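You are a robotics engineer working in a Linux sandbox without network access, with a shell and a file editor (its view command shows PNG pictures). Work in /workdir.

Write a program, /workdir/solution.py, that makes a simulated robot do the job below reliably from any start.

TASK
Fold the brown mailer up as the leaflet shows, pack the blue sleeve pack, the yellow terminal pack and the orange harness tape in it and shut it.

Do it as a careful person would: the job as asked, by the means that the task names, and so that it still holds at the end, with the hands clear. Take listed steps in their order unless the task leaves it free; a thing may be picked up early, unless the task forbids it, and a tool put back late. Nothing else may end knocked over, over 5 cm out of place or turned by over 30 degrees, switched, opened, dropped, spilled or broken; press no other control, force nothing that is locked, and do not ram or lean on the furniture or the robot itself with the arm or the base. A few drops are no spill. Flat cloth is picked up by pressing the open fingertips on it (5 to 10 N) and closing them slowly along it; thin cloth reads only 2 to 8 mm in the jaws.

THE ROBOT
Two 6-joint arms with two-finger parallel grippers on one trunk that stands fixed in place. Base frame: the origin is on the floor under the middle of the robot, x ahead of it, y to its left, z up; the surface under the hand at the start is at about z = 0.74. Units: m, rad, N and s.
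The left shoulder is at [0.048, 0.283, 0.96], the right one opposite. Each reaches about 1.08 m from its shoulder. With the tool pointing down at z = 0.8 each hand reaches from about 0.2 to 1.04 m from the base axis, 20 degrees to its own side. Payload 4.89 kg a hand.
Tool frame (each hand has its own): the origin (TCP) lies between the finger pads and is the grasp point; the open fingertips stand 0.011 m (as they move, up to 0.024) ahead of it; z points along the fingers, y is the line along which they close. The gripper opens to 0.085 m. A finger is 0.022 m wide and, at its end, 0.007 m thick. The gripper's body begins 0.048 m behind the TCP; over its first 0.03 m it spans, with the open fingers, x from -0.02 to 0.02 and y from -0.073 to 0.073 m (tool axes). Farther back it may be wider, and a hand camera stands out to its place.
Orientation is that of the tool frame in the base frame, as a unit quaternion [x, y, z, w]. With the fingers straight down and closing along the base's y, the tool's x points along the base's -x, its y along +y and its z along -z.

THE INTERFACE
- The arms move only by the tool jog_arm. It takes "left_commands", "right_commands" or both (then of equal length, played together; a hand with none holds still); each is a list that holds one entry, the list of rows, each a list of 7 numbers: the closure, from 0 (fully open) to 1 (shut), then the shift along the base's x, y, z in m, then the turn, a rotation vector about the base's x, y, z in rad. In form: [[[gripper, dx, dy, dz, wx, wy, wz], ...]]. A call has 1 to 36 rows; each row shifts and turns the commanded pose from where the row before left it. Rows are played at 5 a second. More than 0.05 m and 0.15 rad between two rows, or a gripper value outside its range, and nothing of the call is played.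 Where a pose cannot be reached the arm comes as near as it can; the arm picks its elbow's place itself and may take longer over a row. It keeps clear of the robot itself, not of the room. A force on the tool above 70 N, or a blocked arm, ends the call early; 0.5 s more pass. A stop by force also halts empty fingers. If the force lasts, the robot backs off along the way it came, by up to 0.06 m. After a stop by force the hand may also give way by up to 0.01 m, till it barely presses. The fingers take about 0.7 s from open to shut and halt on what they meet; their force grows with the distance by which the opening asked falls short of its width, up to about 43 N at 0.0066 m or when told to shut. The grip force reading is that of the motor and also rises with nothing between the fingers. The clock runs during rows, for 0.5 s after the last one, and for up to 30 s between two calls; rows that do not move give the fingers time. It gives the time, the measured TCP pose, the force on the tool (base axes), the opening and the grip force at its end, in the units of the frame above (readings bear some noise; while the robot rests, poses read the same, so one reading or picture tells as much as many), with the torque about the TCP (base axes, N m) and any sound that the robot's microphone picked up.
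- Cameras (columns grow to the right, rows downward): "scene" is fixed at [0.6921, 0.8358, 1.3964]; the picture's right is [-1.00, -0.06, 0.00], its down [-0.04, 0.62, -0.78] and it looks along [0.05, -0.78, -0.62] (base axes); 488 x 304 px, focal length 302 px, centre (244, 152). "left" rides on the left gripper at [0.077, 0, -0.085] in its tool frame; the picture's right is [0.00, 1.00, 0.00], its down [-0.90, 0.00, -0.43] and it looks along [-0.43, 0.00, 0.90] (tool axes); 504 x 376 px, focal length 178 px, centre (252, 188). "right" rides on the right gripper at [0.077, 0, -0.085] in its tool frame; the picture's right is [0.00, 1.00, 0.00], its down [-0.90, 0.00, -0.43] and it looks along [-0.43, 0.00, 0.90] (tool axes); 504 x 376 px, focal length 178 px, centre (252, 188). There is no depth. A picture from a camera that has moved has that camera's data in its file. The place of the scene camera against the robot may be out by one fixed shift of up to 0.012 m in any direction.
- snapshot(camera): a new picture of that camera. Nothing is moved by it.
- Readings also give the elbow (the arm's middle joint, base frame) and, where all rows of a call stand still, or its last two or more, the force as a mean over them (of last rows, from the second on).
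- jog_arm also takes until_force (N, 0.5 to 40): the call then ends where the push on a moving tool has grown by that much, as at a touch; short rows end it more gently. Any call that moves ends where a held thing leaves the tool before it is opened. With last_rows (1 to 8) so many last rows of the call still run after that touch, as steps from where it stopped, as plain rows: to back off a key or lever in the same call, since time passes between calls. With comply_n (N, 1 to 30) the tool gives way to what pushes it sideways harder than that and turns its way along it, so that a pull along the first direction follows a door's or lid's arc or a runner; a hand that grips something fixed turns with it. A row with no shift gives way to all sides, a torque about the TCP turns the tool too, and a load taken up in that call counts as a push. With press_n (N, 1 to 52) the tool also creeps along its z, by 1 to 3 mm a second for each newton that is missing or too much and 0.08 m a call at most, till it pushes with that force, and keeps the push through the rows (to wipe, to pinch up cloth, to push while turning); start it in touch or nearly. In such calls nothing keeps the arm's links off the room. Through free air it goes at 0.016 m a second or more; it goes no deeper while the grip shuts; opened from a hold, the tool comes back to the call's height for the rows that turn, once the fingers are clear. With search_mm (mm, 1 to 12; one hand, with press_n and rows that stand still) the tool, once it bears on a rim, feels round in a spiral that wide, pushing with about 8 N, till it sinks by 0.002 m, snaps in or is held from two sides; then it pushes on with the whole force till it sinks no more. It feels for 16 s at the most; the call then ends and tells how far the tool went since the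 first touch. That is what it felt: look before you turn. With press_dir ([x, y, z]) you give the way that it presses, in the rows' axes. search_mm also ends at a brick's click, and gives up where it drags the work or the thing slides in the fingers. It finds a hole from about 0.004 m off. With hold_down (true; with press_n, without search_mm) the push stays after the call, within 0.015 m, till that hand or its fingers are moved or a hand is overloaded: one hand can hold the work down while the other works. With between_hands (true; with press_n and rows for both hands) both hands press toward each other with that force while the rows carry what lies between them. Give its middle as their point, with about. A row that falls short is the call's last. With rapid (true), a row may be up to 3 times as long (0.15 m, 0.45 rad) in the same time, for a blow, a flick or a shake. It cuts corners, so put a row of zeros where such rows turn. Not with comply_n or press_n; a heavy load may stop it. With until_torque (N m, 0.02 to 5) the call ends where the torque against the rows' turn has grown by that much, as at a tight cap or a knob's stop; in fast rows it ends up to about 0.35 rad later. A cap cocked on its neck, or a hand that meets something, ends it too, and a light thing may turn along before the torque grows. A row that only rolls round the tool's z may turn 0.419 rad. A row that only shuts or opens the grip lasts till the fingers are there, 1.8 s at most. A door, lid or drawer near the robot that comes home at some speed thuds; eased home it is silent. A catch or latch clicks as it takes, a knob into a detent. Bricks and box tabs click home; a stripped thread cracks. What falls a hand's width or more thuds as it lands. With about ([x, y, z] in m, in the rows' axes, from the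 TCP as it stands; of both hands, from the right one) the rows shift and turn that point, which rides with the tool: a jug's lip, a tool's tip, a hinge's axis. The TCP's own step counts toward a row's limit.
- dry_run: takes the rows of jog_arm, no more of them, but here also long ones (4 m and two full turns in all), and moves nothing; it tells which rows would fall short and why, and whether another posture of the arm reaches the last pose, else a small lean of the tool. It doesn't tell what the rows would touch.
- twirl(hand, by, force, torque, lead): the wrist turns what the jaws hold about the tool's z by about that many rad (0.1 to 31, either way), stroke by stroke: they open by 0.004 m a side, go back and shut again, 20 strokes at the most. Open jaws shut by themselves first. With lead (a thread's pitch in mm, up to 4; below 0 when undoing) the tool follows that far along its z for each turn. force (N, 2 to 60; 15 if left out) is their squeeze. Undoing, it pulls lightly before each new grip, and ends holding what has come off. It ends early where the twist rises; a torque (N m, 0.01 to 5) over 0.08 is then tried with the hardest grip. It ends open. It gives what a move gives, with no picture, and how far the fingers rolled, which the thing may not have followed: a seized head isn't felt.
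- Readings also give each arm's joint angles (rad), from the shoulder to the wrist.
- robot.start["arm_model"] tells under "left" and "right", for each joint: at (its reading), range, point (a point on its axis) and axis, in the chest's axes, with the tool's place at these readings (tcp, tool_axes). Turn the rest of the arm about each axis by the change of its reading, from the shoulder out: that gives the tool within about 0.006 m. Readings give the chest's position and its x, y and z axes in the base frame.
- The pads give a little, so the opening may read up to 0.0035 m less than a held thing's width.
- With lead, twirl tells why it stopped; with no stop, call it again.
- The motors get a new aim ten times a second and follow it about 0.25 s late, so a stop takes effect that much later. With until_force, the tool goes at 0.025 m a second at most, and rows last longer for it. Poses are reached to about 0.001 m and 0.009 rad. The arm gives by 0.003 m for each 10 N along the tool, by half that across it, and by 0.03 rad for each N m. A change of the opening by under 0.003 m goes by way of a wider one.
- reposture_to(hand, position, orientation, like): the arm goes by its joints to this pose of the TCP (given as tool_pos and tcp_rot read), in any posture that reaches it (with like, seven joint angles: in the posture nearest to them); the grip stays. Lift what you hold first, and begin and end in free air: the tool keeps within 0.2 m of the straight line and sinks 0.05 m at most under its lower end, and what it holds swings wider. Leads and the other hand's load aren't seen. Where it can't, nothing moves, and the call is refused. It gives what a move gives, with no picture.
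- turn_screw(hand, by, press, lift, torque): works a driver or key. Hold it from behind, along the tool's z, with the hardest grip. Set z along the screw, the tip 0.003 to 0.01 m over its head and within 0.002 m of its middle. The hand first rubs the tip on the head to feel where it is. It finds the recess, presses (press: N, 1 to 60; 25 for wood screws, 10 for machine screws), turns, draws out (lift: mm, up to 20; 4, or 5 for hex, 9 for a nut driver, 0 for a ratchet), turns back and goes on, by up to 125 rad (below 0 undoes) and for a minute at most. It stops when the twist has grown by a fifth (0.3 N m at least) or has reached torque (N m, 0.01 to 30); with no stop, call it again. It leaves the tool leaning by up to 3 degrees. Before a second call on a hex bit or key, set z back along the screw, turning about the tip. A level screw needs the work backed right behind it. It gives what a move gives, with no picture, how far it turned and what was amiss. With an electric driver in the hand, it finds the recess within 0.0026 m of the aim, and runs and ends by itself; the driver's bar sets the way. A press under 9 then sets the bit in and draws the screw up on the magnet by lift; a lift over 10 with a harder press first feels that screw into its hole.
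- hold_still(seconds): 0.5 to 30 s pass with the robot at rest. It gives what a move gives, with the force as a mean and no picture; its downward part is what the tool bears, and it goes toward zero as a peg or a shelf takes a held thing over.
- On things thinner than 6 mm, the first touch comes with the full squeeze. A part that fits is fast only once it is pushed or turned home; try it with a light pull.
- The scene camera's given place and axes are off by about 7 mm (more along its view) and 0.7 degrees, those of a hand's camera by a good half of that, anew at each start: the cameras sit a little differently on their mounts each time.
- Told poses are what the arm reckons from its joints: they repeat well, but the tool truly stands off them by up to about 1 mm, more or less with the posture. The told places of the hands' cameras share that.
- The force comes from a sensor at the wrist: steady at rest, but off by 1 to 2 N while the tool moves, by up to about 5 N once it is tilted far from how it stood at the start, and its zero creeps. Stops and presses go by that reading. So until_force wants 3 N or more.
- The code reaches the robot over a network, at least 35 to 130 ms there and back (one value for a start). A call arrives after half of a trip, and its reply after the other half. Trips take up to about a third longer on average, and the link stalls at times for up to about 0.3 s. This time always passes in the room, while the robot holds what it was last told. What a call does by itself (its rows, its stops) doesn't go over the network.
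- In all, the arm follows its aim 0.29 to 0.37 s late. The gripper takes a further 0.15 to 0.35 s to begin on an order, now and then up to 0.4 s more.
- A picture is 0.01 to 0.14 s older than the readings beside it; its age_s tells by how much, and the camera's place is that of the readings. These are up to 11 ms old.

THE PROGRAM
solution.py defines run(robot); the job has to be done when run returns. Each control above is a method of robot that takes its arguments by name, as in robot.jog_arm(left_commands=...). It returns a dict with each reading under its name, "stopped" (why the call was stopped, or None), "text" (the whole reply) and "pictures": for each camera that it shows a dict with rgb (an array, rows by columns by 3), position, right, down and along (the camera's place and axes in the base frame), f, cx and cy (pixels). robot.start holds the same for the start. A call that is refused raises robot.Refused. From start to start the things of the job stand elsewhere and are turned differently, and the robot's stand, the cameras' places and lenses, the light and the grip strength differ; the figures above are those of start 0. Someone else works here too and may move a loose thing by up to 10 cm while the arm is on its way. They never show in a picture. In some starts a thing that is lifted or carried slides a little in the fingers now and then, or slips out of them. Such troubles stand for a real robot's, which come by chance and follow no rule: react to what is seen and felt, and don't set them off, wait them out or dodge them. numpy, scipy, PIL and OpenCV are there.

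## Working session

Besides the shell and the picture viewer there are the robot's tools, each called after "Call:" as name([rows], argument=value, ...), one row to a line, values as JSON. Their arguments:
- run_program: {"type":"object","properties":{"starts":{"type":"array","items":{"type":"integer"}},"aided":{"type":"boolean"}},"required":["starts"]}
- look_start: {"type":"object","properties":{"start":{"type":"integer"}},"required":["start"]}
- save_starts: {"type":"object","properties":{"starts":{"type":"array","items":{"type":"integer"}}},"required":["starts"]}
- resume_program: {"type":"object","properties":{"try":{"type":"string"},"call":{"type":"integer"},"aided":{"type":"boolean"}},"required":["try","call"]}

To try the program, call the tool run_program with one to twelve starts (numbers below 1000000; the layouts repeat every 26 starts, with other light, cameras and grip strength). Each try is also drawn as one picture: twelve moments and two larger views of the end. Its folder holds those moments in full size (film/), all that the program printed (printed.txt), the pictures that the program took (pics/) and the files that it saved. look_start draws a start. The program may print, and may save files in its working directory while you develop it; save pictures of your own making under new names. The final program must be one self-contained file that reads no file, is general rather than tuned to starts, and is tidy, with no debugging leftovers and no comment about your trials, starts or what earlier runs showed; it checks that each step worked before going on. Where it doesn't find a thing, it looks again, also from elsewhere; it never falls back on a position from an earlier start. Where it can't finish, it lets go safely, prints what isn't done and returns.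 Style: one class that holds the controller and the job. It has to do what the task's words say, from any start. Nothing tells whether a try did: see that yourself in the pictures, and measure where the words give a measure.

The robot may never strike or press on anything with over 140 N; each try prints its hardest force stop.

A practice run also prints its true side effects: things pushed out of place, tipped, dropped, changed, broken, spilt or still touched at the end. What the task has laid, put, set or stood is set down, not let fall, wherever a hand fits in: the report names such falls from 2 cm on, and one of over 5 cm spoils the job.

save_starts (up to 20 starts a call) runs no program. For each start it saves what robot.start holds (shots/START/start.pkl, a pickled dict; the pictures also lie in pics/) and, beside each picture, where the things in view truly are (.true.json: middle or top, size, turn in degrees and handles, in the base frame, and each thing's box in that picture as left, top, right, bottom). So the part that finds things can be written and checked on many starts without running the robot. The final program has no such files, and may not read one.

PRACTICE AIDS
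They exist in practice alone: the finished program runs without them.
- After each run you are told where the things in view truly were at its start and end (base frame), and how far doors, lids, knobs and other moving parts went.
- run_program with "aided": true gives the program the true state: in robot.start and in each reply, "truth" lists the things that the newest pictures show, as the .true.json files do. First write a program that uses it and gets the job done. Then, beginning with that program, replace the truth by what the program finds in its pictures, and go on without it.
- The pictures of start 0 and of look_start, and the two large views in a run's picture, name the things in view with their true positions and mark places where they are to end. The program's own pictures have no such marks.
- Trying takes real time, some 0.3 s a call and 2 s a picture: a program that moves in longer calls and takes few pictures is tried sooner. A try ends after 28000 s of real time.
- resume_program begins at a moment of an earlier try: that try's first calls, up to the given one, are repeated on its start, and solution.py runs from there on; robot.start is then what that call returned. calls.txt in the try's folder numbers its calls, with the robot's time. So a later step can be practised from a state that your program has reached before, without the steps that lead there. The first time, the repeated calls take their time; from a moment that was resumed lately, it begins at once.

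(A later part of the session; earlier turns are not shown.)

```bash
cd /workdir && wc -l core.py && cat core.py | head -520
```

```text
973 core.py
"""Folds a roll-end mailer, packs three things in it and shuts it.

Lengths are in mm and angles in degrees. The mailer's frame has its origin on the table under
the middle of the floor panel, x toward the lid, y to the left and z up.
"""
import re
from collections import namedtuple

import cv2
import numpy as np
from scipy.ndimage import gaussian_filter1d
from scipy.optimize import least_squares
from scipy.spatial.transform import Rotation

LEFT, RIGHT = 1, -1
NAME = {LEFT: "left", RIGHT: "right"}
OPEN = 85.0
UPRIGHT = 10  # the least pitch that keeps a hand's body off the raised lid
ARM_LENGTH = 803.0  # upper arm and forearm, nearly stretched
DOWN = [0, 0, -1]

Pose = namedtuple("Pose", "tip axes gap")  # middle of the fingertips, tool axes, opening
View = namedtuple("View", "hand rgb place axes focal centre")  # a white-balanced picture
# solids: convex parts of known shape; rim: how far in from the outline it is coloured; screens: parts that only hide
Thing = namedtuple("Thing", "name hues solids rim width screens", defaults=[()])


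class Failed(Exception):
    """A step did not work and could not be mended."""


def sin(a):
    return np.sin(np.radians(a))


def cos(a):
    return np.cos(np.radians(a))


def wrapped(angle):
    return (angle + 180) % 360 - 180


def turn(axis, angle):
    return Rotation.from_rotvec(np.radians(angle) * np.asarray(axis, float)).as_matrix()


def yawed(angle):
    return turn((0, 0, 1), angle)


def tool_axes(lean=0.0, toward=0.0, roll=0.0):
    """Fingers down, rolled about the vertical, then the wrist leant toward a compass angle."""
    return turn((-sin(toward), cos(toward), 0), lean) @ yawed(roll) @ np.diag([-1.0, 1.0, -1.0])


def tip_length(gap):
    """How far the fingertips stand ahead of the TCP: the fingers swing on 57.5 mm links."""
    return np.sqrt(57.5 ** 2 - (gap / 2 - 5.6) ** 2) - 33.0


def tcp(pose):
    return pose.tip - pose.axes[:, 2] * tip_length(pose.gap)


def prism(outline, height):
    return np.array([(x, y, z) for x, y in outline for z in (0, height)], float)


def slab(front, back, half_width, height=3):
    return prism([(x, y) for x in (front, back) for y in (-half_width, half_width)], height)


def pair(*outline):
    """A panel on the mailer's left and its twin on the right."""
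    return [prism(outline, 3) * (1, side, 1) for side in NAME]


def hinged(solids, x, angle):
    """Panels raised about the crease at x."""
    return [(solid - (x, 0, 1.5)) @ turn((0, np.sign(x), 0), angle) + (x, 0, 1.5) for solid in solids]


STRIPS = [slab(-52, 52, 164.4), slab(-48.5, 48.5, 171.2), slab(-9, 9, 242.5),
          *pair((-48.5, 171.2), (48.5, 171.2), (45, 240), (-45, 240))]
EARS = pair((54.5, 90), (54.5, 136.4), (104, 136.4), (120, 110), (120, 90))
WINGS = pair((126, 82), (127, 92), (131, 103), (138, 114), (149, 128), (168, 143), (193, 143), (215, 82))
FRONT = [slab(-122, -51.5, 90), *(ear * (-1, 1, 1) for ear in EARS)]
BACK = [slab(51.5, 122.3, 90), *EARS, slab(122.3, 221.9, 82), *WINGS,
        *pair((221.9, 0), (221.9, 77), (268, 77), (280, 71), (286, 58), (286, 0))]
LID_NOTCH = np.array([(127.6, 122), (131.6, 142)])  # where a fingertip sits, and where it enters
EAR_NOTCH = np.array([(-64.5, 142), (-78, 153)])

BLANK = Thing("brown mailer", (26.5, 40), STRIPS + FRONT + BACK, 60, 3)
LID_LIFTED = BLANK._replace(solids=STRIPS + FRONT, screens=hinged(BACK, 51.5, 26))
FRONT_RAISED = BLANK._replace(solids=STRIPS, screens=hinged(BACK, 51.5, 22) + hinged(FRONT, -51.5, 82))
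TRAY = BLANK._replace(solids=[slab(-53, 53, 90, 72), slab(-52, 52, 94.7, 73)], screens=hinged(BACK[3:], 51.5, 90))
YELLOW = Thing("yellow terminal pack", (42, 64), [slab(-40, 40, 25, 16)], 6, 50)
TAPE = Thing("orange harness tape", (6, 25.5), [prism([(27 * cos(a), 27 * sin(a)) for a in range(0, 360, 15)], 16)], 9, 54)
BLUE = Thing("blue sleeve pack", (210, 245), [slab(-50, 50, 26, 16)], 6, 52)
ITEMS = (YELLOW, TAPE, BLUE)  # as they are stacked, from the floor up


class MailerPacker:
    def __init__(self, robot):
        self.robot = robot
        self.reading = robot.start
        self.table_z = 740.0
        self.box = np.zeros(3)
        self.aim = {hand: self.measured(hand) for hand in NAME}
        self.pressing = set()
        self.strained = set()
        self.clicks = 0
        self.holder = None
        self.mount = {hand: np.zeros(6) for hand in NAME}
        self.edge = None
        self.borders = []
        self.places = {}

    # ---------------------------------------------------------------- moving

    def measured(self, hand):
        name = NAME[hand]
        axes = Rotation.from_quat(self.reading[name + "_tcp_rot"]).as_matrix()
        gap = float(np.clip(1000 * self.reading[name + "_grip_width"], 0, OPEN))
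        return Pose(1000 * np.array(self.reading[name + "_tool_pos"]) + axes[:, 2] * tip_length(gap), axes, gap)

    def force(self, hand):
        return np.array(self.reading[NAME[hand] + "_force"])

    def resync(self, hand):
        """Takes the measured pose as the one that the next rows start from."""
        now, gap = self.measured(hand), self.aim[hand].gap
        tip = now.tip + now.axes[:, 2] * (tip_length(gap) - tip_length(now.gap))
        self.aim[hand] = Pose(tip, now.axes, gap)

    @staticmethod
    def row(a, b):
        shift = tcp(b) - tcp(a)
        spin = Rotation.from_matrix(b.axes @ a.axes.T).as_rotvec()
        return [float(v) for v in (np.clip(1 - b.gap / OPEN, 0, 1), *(shift / 1000), *spin)]

    @staticmethod
    def between(a, b, part):
        spin = Rotation.from_matrix(b.axes @ a.axes.T).as_rotvec()
        axes = Rotation.from_rotvec(spin * part).as_matrix() @ a.axes
        return Pose(a.tip + (b.tip - a.tip) * part, axes, a.gap + (b.gap - a.gap) * part)

    def move(self, paths, step=35.0, laden=False, **options):
        """Leads hands through their poses, leg by leg together; True if a touch stopped them."""
        legs = max(len(path) for path in paths.values())
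        track = {hand: [self.aim[hand]] for hand in paths}
        for leg in range(legs):
            ends = {hand: (track[hand][-1], path[min(leg, len(path) - 1)]) for hand, path in paths.items()}
            count = 1
            for a, b in ends.values():
                spin = Rotation.from_matrix(b.axes @ a.axes.T).magnitude()
                need = max(np.linalg.norm(b.tip - a.tip) / step, spin / 0.14, abs(b.gap - a.gap) / 22)
                count = max(count, int(np.ceil(need)))
            for hand, (a, b) in ends.items():
                track[hand] += [self.between(a, b, (i + 1) / count) for i in range(count)]
        first, total = 1, len(next(iter(track.values())))
        while first < total:
            commands = {}
            for hand in track:
                poses = [self.aim[hand]] + track[hand][first:first + 36]
                commands[NAME[hand] + "_commands"] = [[self.row(a, b) for a, b in zip(poses, poses[1:])]]
                self.aim[hand] = poses[-1]
            self.reading = self.robot.jog_arm(**commands, **options)
            stopped = self.reading["stopped"]
            self.clicks += "click" in str(self.reading.get("heard"))
            miss = max(np.linalg.norm(tcp(self.measured(hand)) - tcp(self.aim[hand])) for hand in track)
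            if stopped or "press_n" in options or "out of reach" in self.reading["text"]:
                for hand in track:
                    self.resync(hand)
                    self.strained.add(hand)
            elif any(np.linalg.norm(self.force(hand)) < 4 for hand in self.strained & set(track)):
                self.settle()
            if stopped and "left the tool" in stopped and not laden:
                first += int(re.search(r"row (\d+)", stopped).group(1))
            elif stopped and ("left the tool" in stopped or "until_force" in options):
                return True
            elif stopped or (miss > 25 and "press_n" not in options):
                raise Failed("an arm was held up on its way")
            else:
                first += 36
        return False

    def settle(self):
        """Lets the arms come to rest; where a hand then bears no load, it stands at its commanded pose."""
        self.reading = self.robot.hold_still(seconds=0.6)
        for hand in NAME:
            if np.linalg.norm(self.force(hand)) < 4:
                self.resync(hand)
                self.strained.discard(hand)

    def placed(self, points, place):
        """Points of a thing that lies on the table at a place (x, y, yaw), in the base frame."""
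        return np.asarray(points) @ yawed(place[2]).T + (place[0], place[1], self.table_z)

    def world(self, x, y, z):
        return self.placed((x, y, z), self.box)

    def local(self, point):
        return yawed(-self.box[2]) @ (point - self.world(0, 0, 0))

    def at(self, hand, x, y, z, lean=0.0, toward=90.0, roll=0.0, gap=0.0):
        """A pose in the mailer's frame, given for the left hand and mirrored for the right."""
        axes = yawed(self.box[2]) @ tool_axes(lean, hand * toward, hand * roll)
        return self.within_reach(hand, Pose(self.world(x, hand * y, z), axes, gap))

    def shifted(self, hand, x=0.0, y=0.0, z=0.0):
        return self.aim[hand]._replace(tip=self.aim[hand].tip + yawed(self.box[2]) @ (x, hand * y, z))

    def hold(self, hand, x, y, lean=25.0, toward=90.0, roll=0.0, newtons=25):
        """Pins the card to the table with the shut fingertips."""
        z = 3 + 11 * sin(lean)
        self.move({hand: [self.at(hand, x, y, z + 30, lean, toward, roll), self.at(hand, x, y, z + 5, lean, toward, roll)]})
        self.move({hand: [self.at(hand, x, y, z + 1, lean, toward, roll)] * 7}, press_n=newtons, press_dir=[0, 0, -1], hold_down=True)
        self.pressing.add(hand)
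        self.note("hold")

    def unhold(self, hand):
        self.move({hand: [self.shifted(hand, z=35)]}, step=12)
        self.pressing.discard(hand)

    def note(self, what):
        pass

    # ---------------------------------------------------------------- seeing

    def look(self, hands=NAME):
        self.settle()
        return [self.view(hand, self.robot.snapshot(camera=NAME[hand])["pictures"][NAME[hand]]) for hand in hands]

    @staticmethod
    def view(hand, picture):
        """Takes the brightest of the grey pixels, which show the table, for white."""
        rgb = cv2.GaussianBlur(np.asarray(picture["rgb"], np.float32), (0, 0), 0.6)
        pixels = rgb[::4, ::4].reshape(-1, 3)
        grey = pixels[np.ptp(pixels, axis=1) <= 0.22 * pixels.max(1)]
        white = np.median(grey[grey.sum(1) >= np.percentile(grey.sum(1), 80)], 0)
        axes = np.column_stack([picture[key] for key in ("right", "down", "along")])
        centre = np.array([picture["cx"], picture["cy"]]) - 0.5
        return View(hand, rgb / (white + 1) + 0.03, 1000 * np.array(picture["position"]), axes, picture["f"], centre)

    def camera(self, view):
        """Where a camera truly was: its told place, corrected for how it sits on its mount."""
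        mount = self.mount[view.hand]
        return view.place + view.axes @ mount[:3], view.axes @ turn(mount[3:], 1)

    def project(self, view, points):
        place, axes = self.camera(view)
        seen = (points - place) @ axes
        return view.centre + view.focal * seen[..., :2] / np.maximum(seen[..., 2:], 1)

    def cast(self, place, rays):
        """Where rays from a camera meet the table."""
        return place + rays * (self.table_z - place[2]) / np.minimum(rays[:, 2:], -1e-3)

    @staticmethod
    def colours(view, pixels):
        """Hue, saturation and brightness at a grid of pixels; beyond the picture all is black."""
        pixels = np.clip(pixels, -9, 9999).astype(np.float32)
        hue, saturation, value = cv2.split(cv2.cvtColor(cv2.remap(view.rgb, pixels, None, cv2.INTER_LINEAR), cv2.COLOR_RGB2HSV))
        return hue, saturation, value

    def tint(self, view, pixels, thing):
        """How strongly pixels show a thing's colour, and which are not hidden by a black gripper."""
        hue, saturation, value = self.colours(view, pixels)
        clear = value > 0.27
        return saturation * clear * np.clip(0.5 + np.minimum(hue - thing.hues[0], thing.hues[1] - hue) / 3, 0, 1), clear

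    def search(self, views, thing):
        """Tries a thing's shape at every place and turn on a map of its colour; gives the best place."""
        height, size = thing.solids[0][:, 2].max(), max(np.linalg.norm(solid, axis=1).max() for solid in thing.solids)
        cell = 5.0 if size > 100 else 2.5
        grid = np.stack(np.meshgrid(np.arange(350, 1250, cell), np.arange(-950, 950, cell), self.table_z + height, indexing="ij"), -1)[:, :, 0]
        votes, weights = 0.0, 1e-9
        for view in views:
            tint, clear = self.tint(view, self.project(view, grid), thing)
            weight = clear * (view.place[2] - self.table_z) / np.linalg.norm(grid - view.place, axis=2) ** 3
            votes, weights = votes + weight * np.clip(tint / 0.1 - 1, 0, 1), weights + weight
        half = int((size + 25) / cell)
        chart = np.pad(votes / weights * (self.inland(grid) > -size), half).astype(np.float32)
        best = (-1.0, None)
        for yaw in range(-180, 180, 4) if size > 100 else range(-90, 90, 10):
            shape = np.zeros((2 * half + 1,) * 2, np.uint8)
            for solid in thing.solids:
                cv2.fillConvexPoly(shape, cv2.convexHull(np.int32(np.round((solid @ yawed(yaw).T)[:, 1::-1] / cell + half))), 1)
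            inward, outward = (cell * cv2.distanceTransform(mask, cv2.DIST_L2, 3) for mask in (shape, 1 - shape))
            rim, around = (inward > 0) & (inward <= thing.rim), (outward > 9) & (outward <= 24)
            scores = cv2.matchTemplate(chart, np.float32(rim / rim.sum() - around / around.sum()), cv2.TM_CCORR)
            if scores.max() > best[0]:
                best = (scores.max(), np.array([*grid[np.unravel_index(scores.argmax(), scores.shape)][:2], yaw]))
        return best[1]

    def silhouette(self, view, thing, place):
        """Points of a thing on its outline as a camera sees it, with the outward way on the table."""
        eye, _ = self.camera(view)
        points, normals, hulls = [], [], []
        for index, solid in enumerate((*thing.solids, *thing.screens)):
            shadow = self.cast(eye, self.placed(solid, place) - eye)
            order = cv2.convexHull(np.float32(shadow[:, :2]), returnPoints=False)[:, 0]
            ways = np.cross(shadow[np.roll(order, -1)] - shadow[order], (0, 0, 1))
            ways /= np.linalg.norm(ways, axis=1, keepdims=True)
            hulls.append((ways, np.sum(ways * shadow[order], 1)))
            for a, b, way in zip(solid[order], solid[np.roll(order, -1)], ways):
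                count = int(np.linalg.norm(b - a) / 4) * (index < len(thing.solids))
                points += [a + (b - a) * (i + 0.5) / count for i in range(count)]
                normals += [way] * count
        points, normals = np.array(points), np.array(normals)
        shadow, free = self.cast(eye, self.placed(points, place) - eye), np.ones(len(points), bool)
        for ways, limits in hulls:
            for margin in (1, 7):
                free &= ((shadow + margin * normals) @ ways.T > limits).any(1)
        return points[free], shadow[free], normals[free]

    def edges(self, view, thing, place, reach):
        """Pairs a thing's outline with the edges of its colour nearby; also counts the points in sight."""
        points, shadow, normals = self.silhouette(view, thing, place)
        pixels = self.project(view, shadow)
        across = (self.project(view, shadow + np.cross(normals, (0, 0, 1))) - pixels) @ ((0, -1), (1, 0))
        across /= np.linalg.norm(across, axis=1, keepdims=True)
        scale = np.sum((self.project(view, shadow + normals) - pixels) * across, 1)
        steps = np.arange(-30, 30.1, 0.5)
        tint, clear = self.tint(view, pixels[:, None] + steps[:, None] * across[:, None], thing)
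        fall = -gaussian_filter1d(tint, 2, axis=1, order=1)
        likely = (np.roll(tint, 3, 1) > 0.16) & (np.roll(tint, -6, 1) < 0.1) & np.roll(clear, -6, 1) & np.roll(clear, -10, 1)
        likely &= (np.abs(steps) <= np.minimum(reach * scale[:, None] + 1.5, 24)) & (fall >= np.roll(fall, 1, 1)) & (fall > np.roll(fall, -1, 1))
        hit = np.flatnonzero(likely.any(1))
        peak = (fall * likely)[hit].argmax(1)
        before, top, after = (fall[hit, peak + i] for i in (-1, 0, 1))
        found = pixels[hit] + (steps[peak] + 0.25 * (after - before) / (2 * top - before - after + 1e-9))[:, None] * across[hit]
        rays = np.column_stack([(found - view.centre) / view.focal, np.ones(len(hit))])
        return (view, points[hit], rays, normals[hit] * scale[hit, None]), max(clear[:, np.abs(steps) <= 5].all(1).sum(), 0.3 * len(points))

    def fit(self, views, thing, guess, reaches=(12, 5, 2), calibrate=False):
        """Lays a thing's outline on its edges; gives its place and the share of the outline that fits."""
        def misses(values):
            if calibrate:
                self.mount = {LEFT: values[3:9], RIGHT: values[9:]}
            result = []
            for view, points, rays, normals in matches:
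                eye, axes = self.camera(view)
                apart = self.cast(eye, rays @ axes.T) - self.cast(eye, self.placed(points, values) - eye)
                result.append(np.sum(apart * normals, 1))
            return np.concatenate(result)

        start = np.concatenate([guess, np.zeros(12 * calibrate)])
        doubt = np.array([10, 10, 5] + [4, 4, 4, 0.4, 0.4, 0.4] * 2 * calibrate)
        values = start
        for reach in reaches:
            matches, in_sight = zip(*(self.edges(view, thing, values, reach) for view in views))
            values = least_squares(lambda v: np.concatenate([misses(v), (v - start) / doubt]), values,
                                   loss="soft_l1" if reach > 5 else "cauchy", f_scale=0.7, x_scale=doubt, max_nfev=25).x
        self.last_fit = (matches, misses(values))
        return values[:3], np.sum(np.abs(misses(values)) < 1.5) / max(sum(in_sight), 30)

    def table_end(self, views, origin, headings, span):
        """Where the bright table ends, going from origin: a place on that edge, facing outward."""
        out = np.arange(0, 900, 2.0)
        grid = np.stack(np.meshgrid(out, np.linspace(-span, span, 41), 0), -1)[:, :, 0]
        best = (0.2 * len(views), None)
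        for yaw in headings:
            total = 0.0
            for view in views:
                _, saturation, value = self.colours(view, self.project(view, self.placed(grid, (*origin, yaw))))
                fall = -gaussian_filter1d(np.maximum(value * (1 - saturation), 0.3), 1.5, axis=1, order=1)
                total = total + np.mean(np.tanh(10 * fall) * (np.roll(value, -6, 1) > 0.2) * (np.roll(saturation, 4, 1) < 0.1), 0)
            if total.max() > best[0]:
                best = (total.max(), np.array([*self.placed((out[total.argmax()], 0, 0), (*origin, yaw))[:2], yaw]))
        return best[1]

    def inland(self, points):
        """How far points are within those of the table's edges that were seen."""
        distance = np.full(points.shape[:-1], np.inf)
        for border in self.borders:
            distance = np.minimum(distance, (border[:2] - points[..., :2]) @ (cos(border[2]), sin(border[2])))
        return distance

    def above(self, hand, x, y, z, roll=0.0):
        return Pose(np.array([x, y, self.table_z + z]), tool_axes(roll=hand * roll), 0.0)

    def overview(self, thing):
        """Looks for a thing from high up, from one place after another; gives its place and the views."""
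        for x, y, roll in ((680, 220, 0), (600, 400, 0), (760, 260, -90)):
            self.move({hand: [self.aim[hand]._replace(tip=np.array([*self.aim[hand].tip[:2], max(self.aim[hand].tip[2], self.table_z + 130)])),
                              self.above(hand, x, hand * y, 320, roll)] for hand in NAME})
            views = self.look()
            place, share = self.fit(views, thing, self.search(views, thing), (20, 10, 5))
            self.note("overview %s %s %.2f" % (thing.name, place, share))
            if share > 0.35:
                return place, views
        raise Failed("the %s is nowhere to be seen" % thing.name)

    def survey(self):
        """Finds everything. Views of the blank with the wrists turned tell how the cameras are mounted."""
        for _ in range(3):
            self.mount = {hand: np.zeros(6) for hand in NAME}
            self.box, wide = self.overview(BLANK)
            x, y = np.clip(self.world(50, 0, 0)[:2], (650, -220), (780, 220))
            views = list(wide)
            for apart, z, roll in ((150, 220, -90), (130, 140, -170)):
                self.move({hand: [self.above(hand, x, y + hand * apart, z, roll)] for hand in NAME})
                views += self.look()
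            self.move({hand: [self.above(hand, x, y + hand * 150, 200, -90), self.resting(hand)] for hand in NAME})
            self.box, share = self.fit(views, BLANK, self.box, (14, 8, 4, 2), calibrate=True)
            self.edge = self.table_end(views, (900, y), np.arange(168, 192, 0.5), 300)
            self.note("surveyed %.2f %s" % (share, self.edge))
            if share > 0.8 and self.edge is not None:
                break
        else:
            raise Failed("the blank and the table's edge could not be measured")
        ends = [self.table_end(wide, self.placed((-150, 0, 0), self.edge)[:2], [self.edge[2] + 90 * side], 130) for side in NAME]
        self.borders = [self.edge] + [end for end in ends if end is not None]
        for item in ITEMS:
            place, share = self.fit(wide, item, self.search(wide, item))
            self.places[item.name] = place if share > 0.35 else self.overview(item)[0]

    def relocate(self, thing, hands=NAME):
        """Measures again where the mailer is, also if it has been moved; gives the views."""
        for _ in range(2):
            views = self.look(hands)
            place, share = self.fit(views, thing, self.box)
            if share < 0.6:
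                guesses = [self.box + (x, y, 0) for x in range(-105, 106, 35) for y in range(-105, 106, 35) if np.hypot(x, y) < 120]
                place, share = max([(place, share)] + [self.fit(views, thing, guess, (25, 25, 12, 5, 2)) for guess in guesses], key=lambda found: found[1])
            if share > 0.45:
                self.box = place
                self.note("relocated %.2f" % share)
                return views
        raise Failed("the mailer is not where it should be, or out of shape")

    # ---------------------------------------------------------------- handling the contents

    def resting(self, hand):
        return self.above(hand, 640, hand * 320, 160)

    def from_shoulder(self, hand, point):
        model = self.robot.start["arm_model"][NAME[hand]]
        return point - 1000 * (np.array(self.robot.start["chest position"]) + model["point"][0])

    def bearing(self, hand, point):
        way = self.from_shoulder(hand, point)
        return np.degrees(np.arctan2(way[1], way[0]))

    def reaches(self, hand, pose):
        """The wrist lies 242 behind the TCP and 133 beside the arm's plane; its first link is 100 long."""
        wrist = self.from_shoulder(hand, tcp(pose) - 242 * pose.axes[:, 2])
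        out = np.linalg.norm(wrist[:2])
        link = np.array([-pose.axes[2, 2], pose.axes[:2, 2] @ wrist[:2] / out])
        return np.linalg.norm((np.sqrt(out ** 2 - 133 ** 2), wrist[2]) - 100 * link / np.linalg.norm(link)) < ARM_LENGTH

    def within_reach(self, hand, pose):
        """The pose, with the wrist leant toward the shoulder as far as the arm's length demands."""
        bearing = self.bearing(hand, pose.tip)
        for lean in range(36):
            leant = pose._replace(axes=turn((sin(bearing), -cos(bearing), 0), lean) @ pose.axes)
            if self.reaches(hand, leant):
                break
        return leant

    def on_item(self, item, place, pitch, tilt=0.0, z=0.0, play=-8.0):
        """Jaws across an item's middle, pitched about their closing line and tilted sideways."""
        axes = yawed(place[2]) @ turn((1, 0, 0), tilt) @ tool_axes(pitch, 180)
        z += max(4.5 if item is BLUE else 2.5, 1 + (item.width + max(play, 0)) / 2 * abs(sin(tilt))) + 11 * sin(pitch)
        return Pose(self.placed((0, 0, z), place), axes, min(item.width + play, OPEN))

    def grip_for(self, hand, item, place):
        """The least leant grip within a hand's reach, as place, pitch and tilt; None if there is none."""
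        bearing = self.bearing(hand, self.placed((0, 0, 0), place))
        yaw = bearing if item is TAPE else bearing + wrapped(2 * (place[2] - bearing)) / 2
        for tilt in np.copysign((0, 6, 11), bearing - yaw):
            for pitch in (UPRIGHT, 18, 26, 34):
                grip = (np.array([*place[:2], yaw]), pitch, tilt)
                if self.reaches(hand, self.on_item(item, *grip)):
                    return grip
        return None

    def holds(self, hand, item):
        return abs(self.measured(hand).gap + 1 - item.width) < 4.5

    def hover(self, hand, item):
        """Looks at an item from just above; True if it lies where it was thought to."""
        grip = self.grip_for(hand, item, self.places[item.name])
        self.move({hand: [self.resting(hand), self.on_item(item, *grip, z=65, play=OPEN)], -hand: [self.resting(-hand)]})
        views = self.look([hand])
        place, share = self.fit(views, item, self.search(views, item))
        self.note("hover %s %s %.2f" % (item.name, place, share))
        if share < 0.6:
            self.move({hand: [self.resting(hand)]})
            place = self.overview(item)[0]
        self.places[item.name] = place
        return share >= 0.6 and np.linalg.norm(place[:2] - grip[0][:2]) < 15 and (item is TAPE or abs(sin(place[2] - grip[0][2])) < 0.25)

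    def pick(self, hand, item, grip):
        """Takes an item from the table; False if the fingers met something or came up without it."""
        up = self.on_item(item, *grip, z=65, play=20)
        self.move({hand: [self.on_item(item, *grip, z=18, play=20)]})
        if not self.move({hand: [self.on_item(item, *grip, play=20)]}, until_force=8):
            self.move({hand: [self.on_item(item, *grip, play=play) for play in (12, 6, 0, -8, -8, -8, -8)]})
            self.note("gripped")
            if self.holds(hand, item) and self.bring(hand, item, [self.on_item(item, *grip, z=25)], step=10):
                return True
        self.move({hand: [self.aim[hand]._replace(gap=up.gap)] * 4 + [up, self.resting(hand)]})
        return False

    def bring(self, hand, item, path, **options):
        self.move({hand: path}, laden=True, **options)
        return self.holds(hand, item)

    def set_down(self, hand, item, grip, z):
        """Lowers an item till it bears on what is under it, and lets go; True if it was held till then."""
        held = self.bring(hand, item, [self.on_item(item, *grip, z=z + 14)], step=15)
        self.note("low")
        held = held and self.bring(hand, item, [self.on_item(item, *grip, z=z - 3)], step=2, until_force=4)
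        self.note("down")
        self.move({hand: [self.measured(hand)._replace(gap=item.width + 6.0)] * 5})
        self.note("let go")
```

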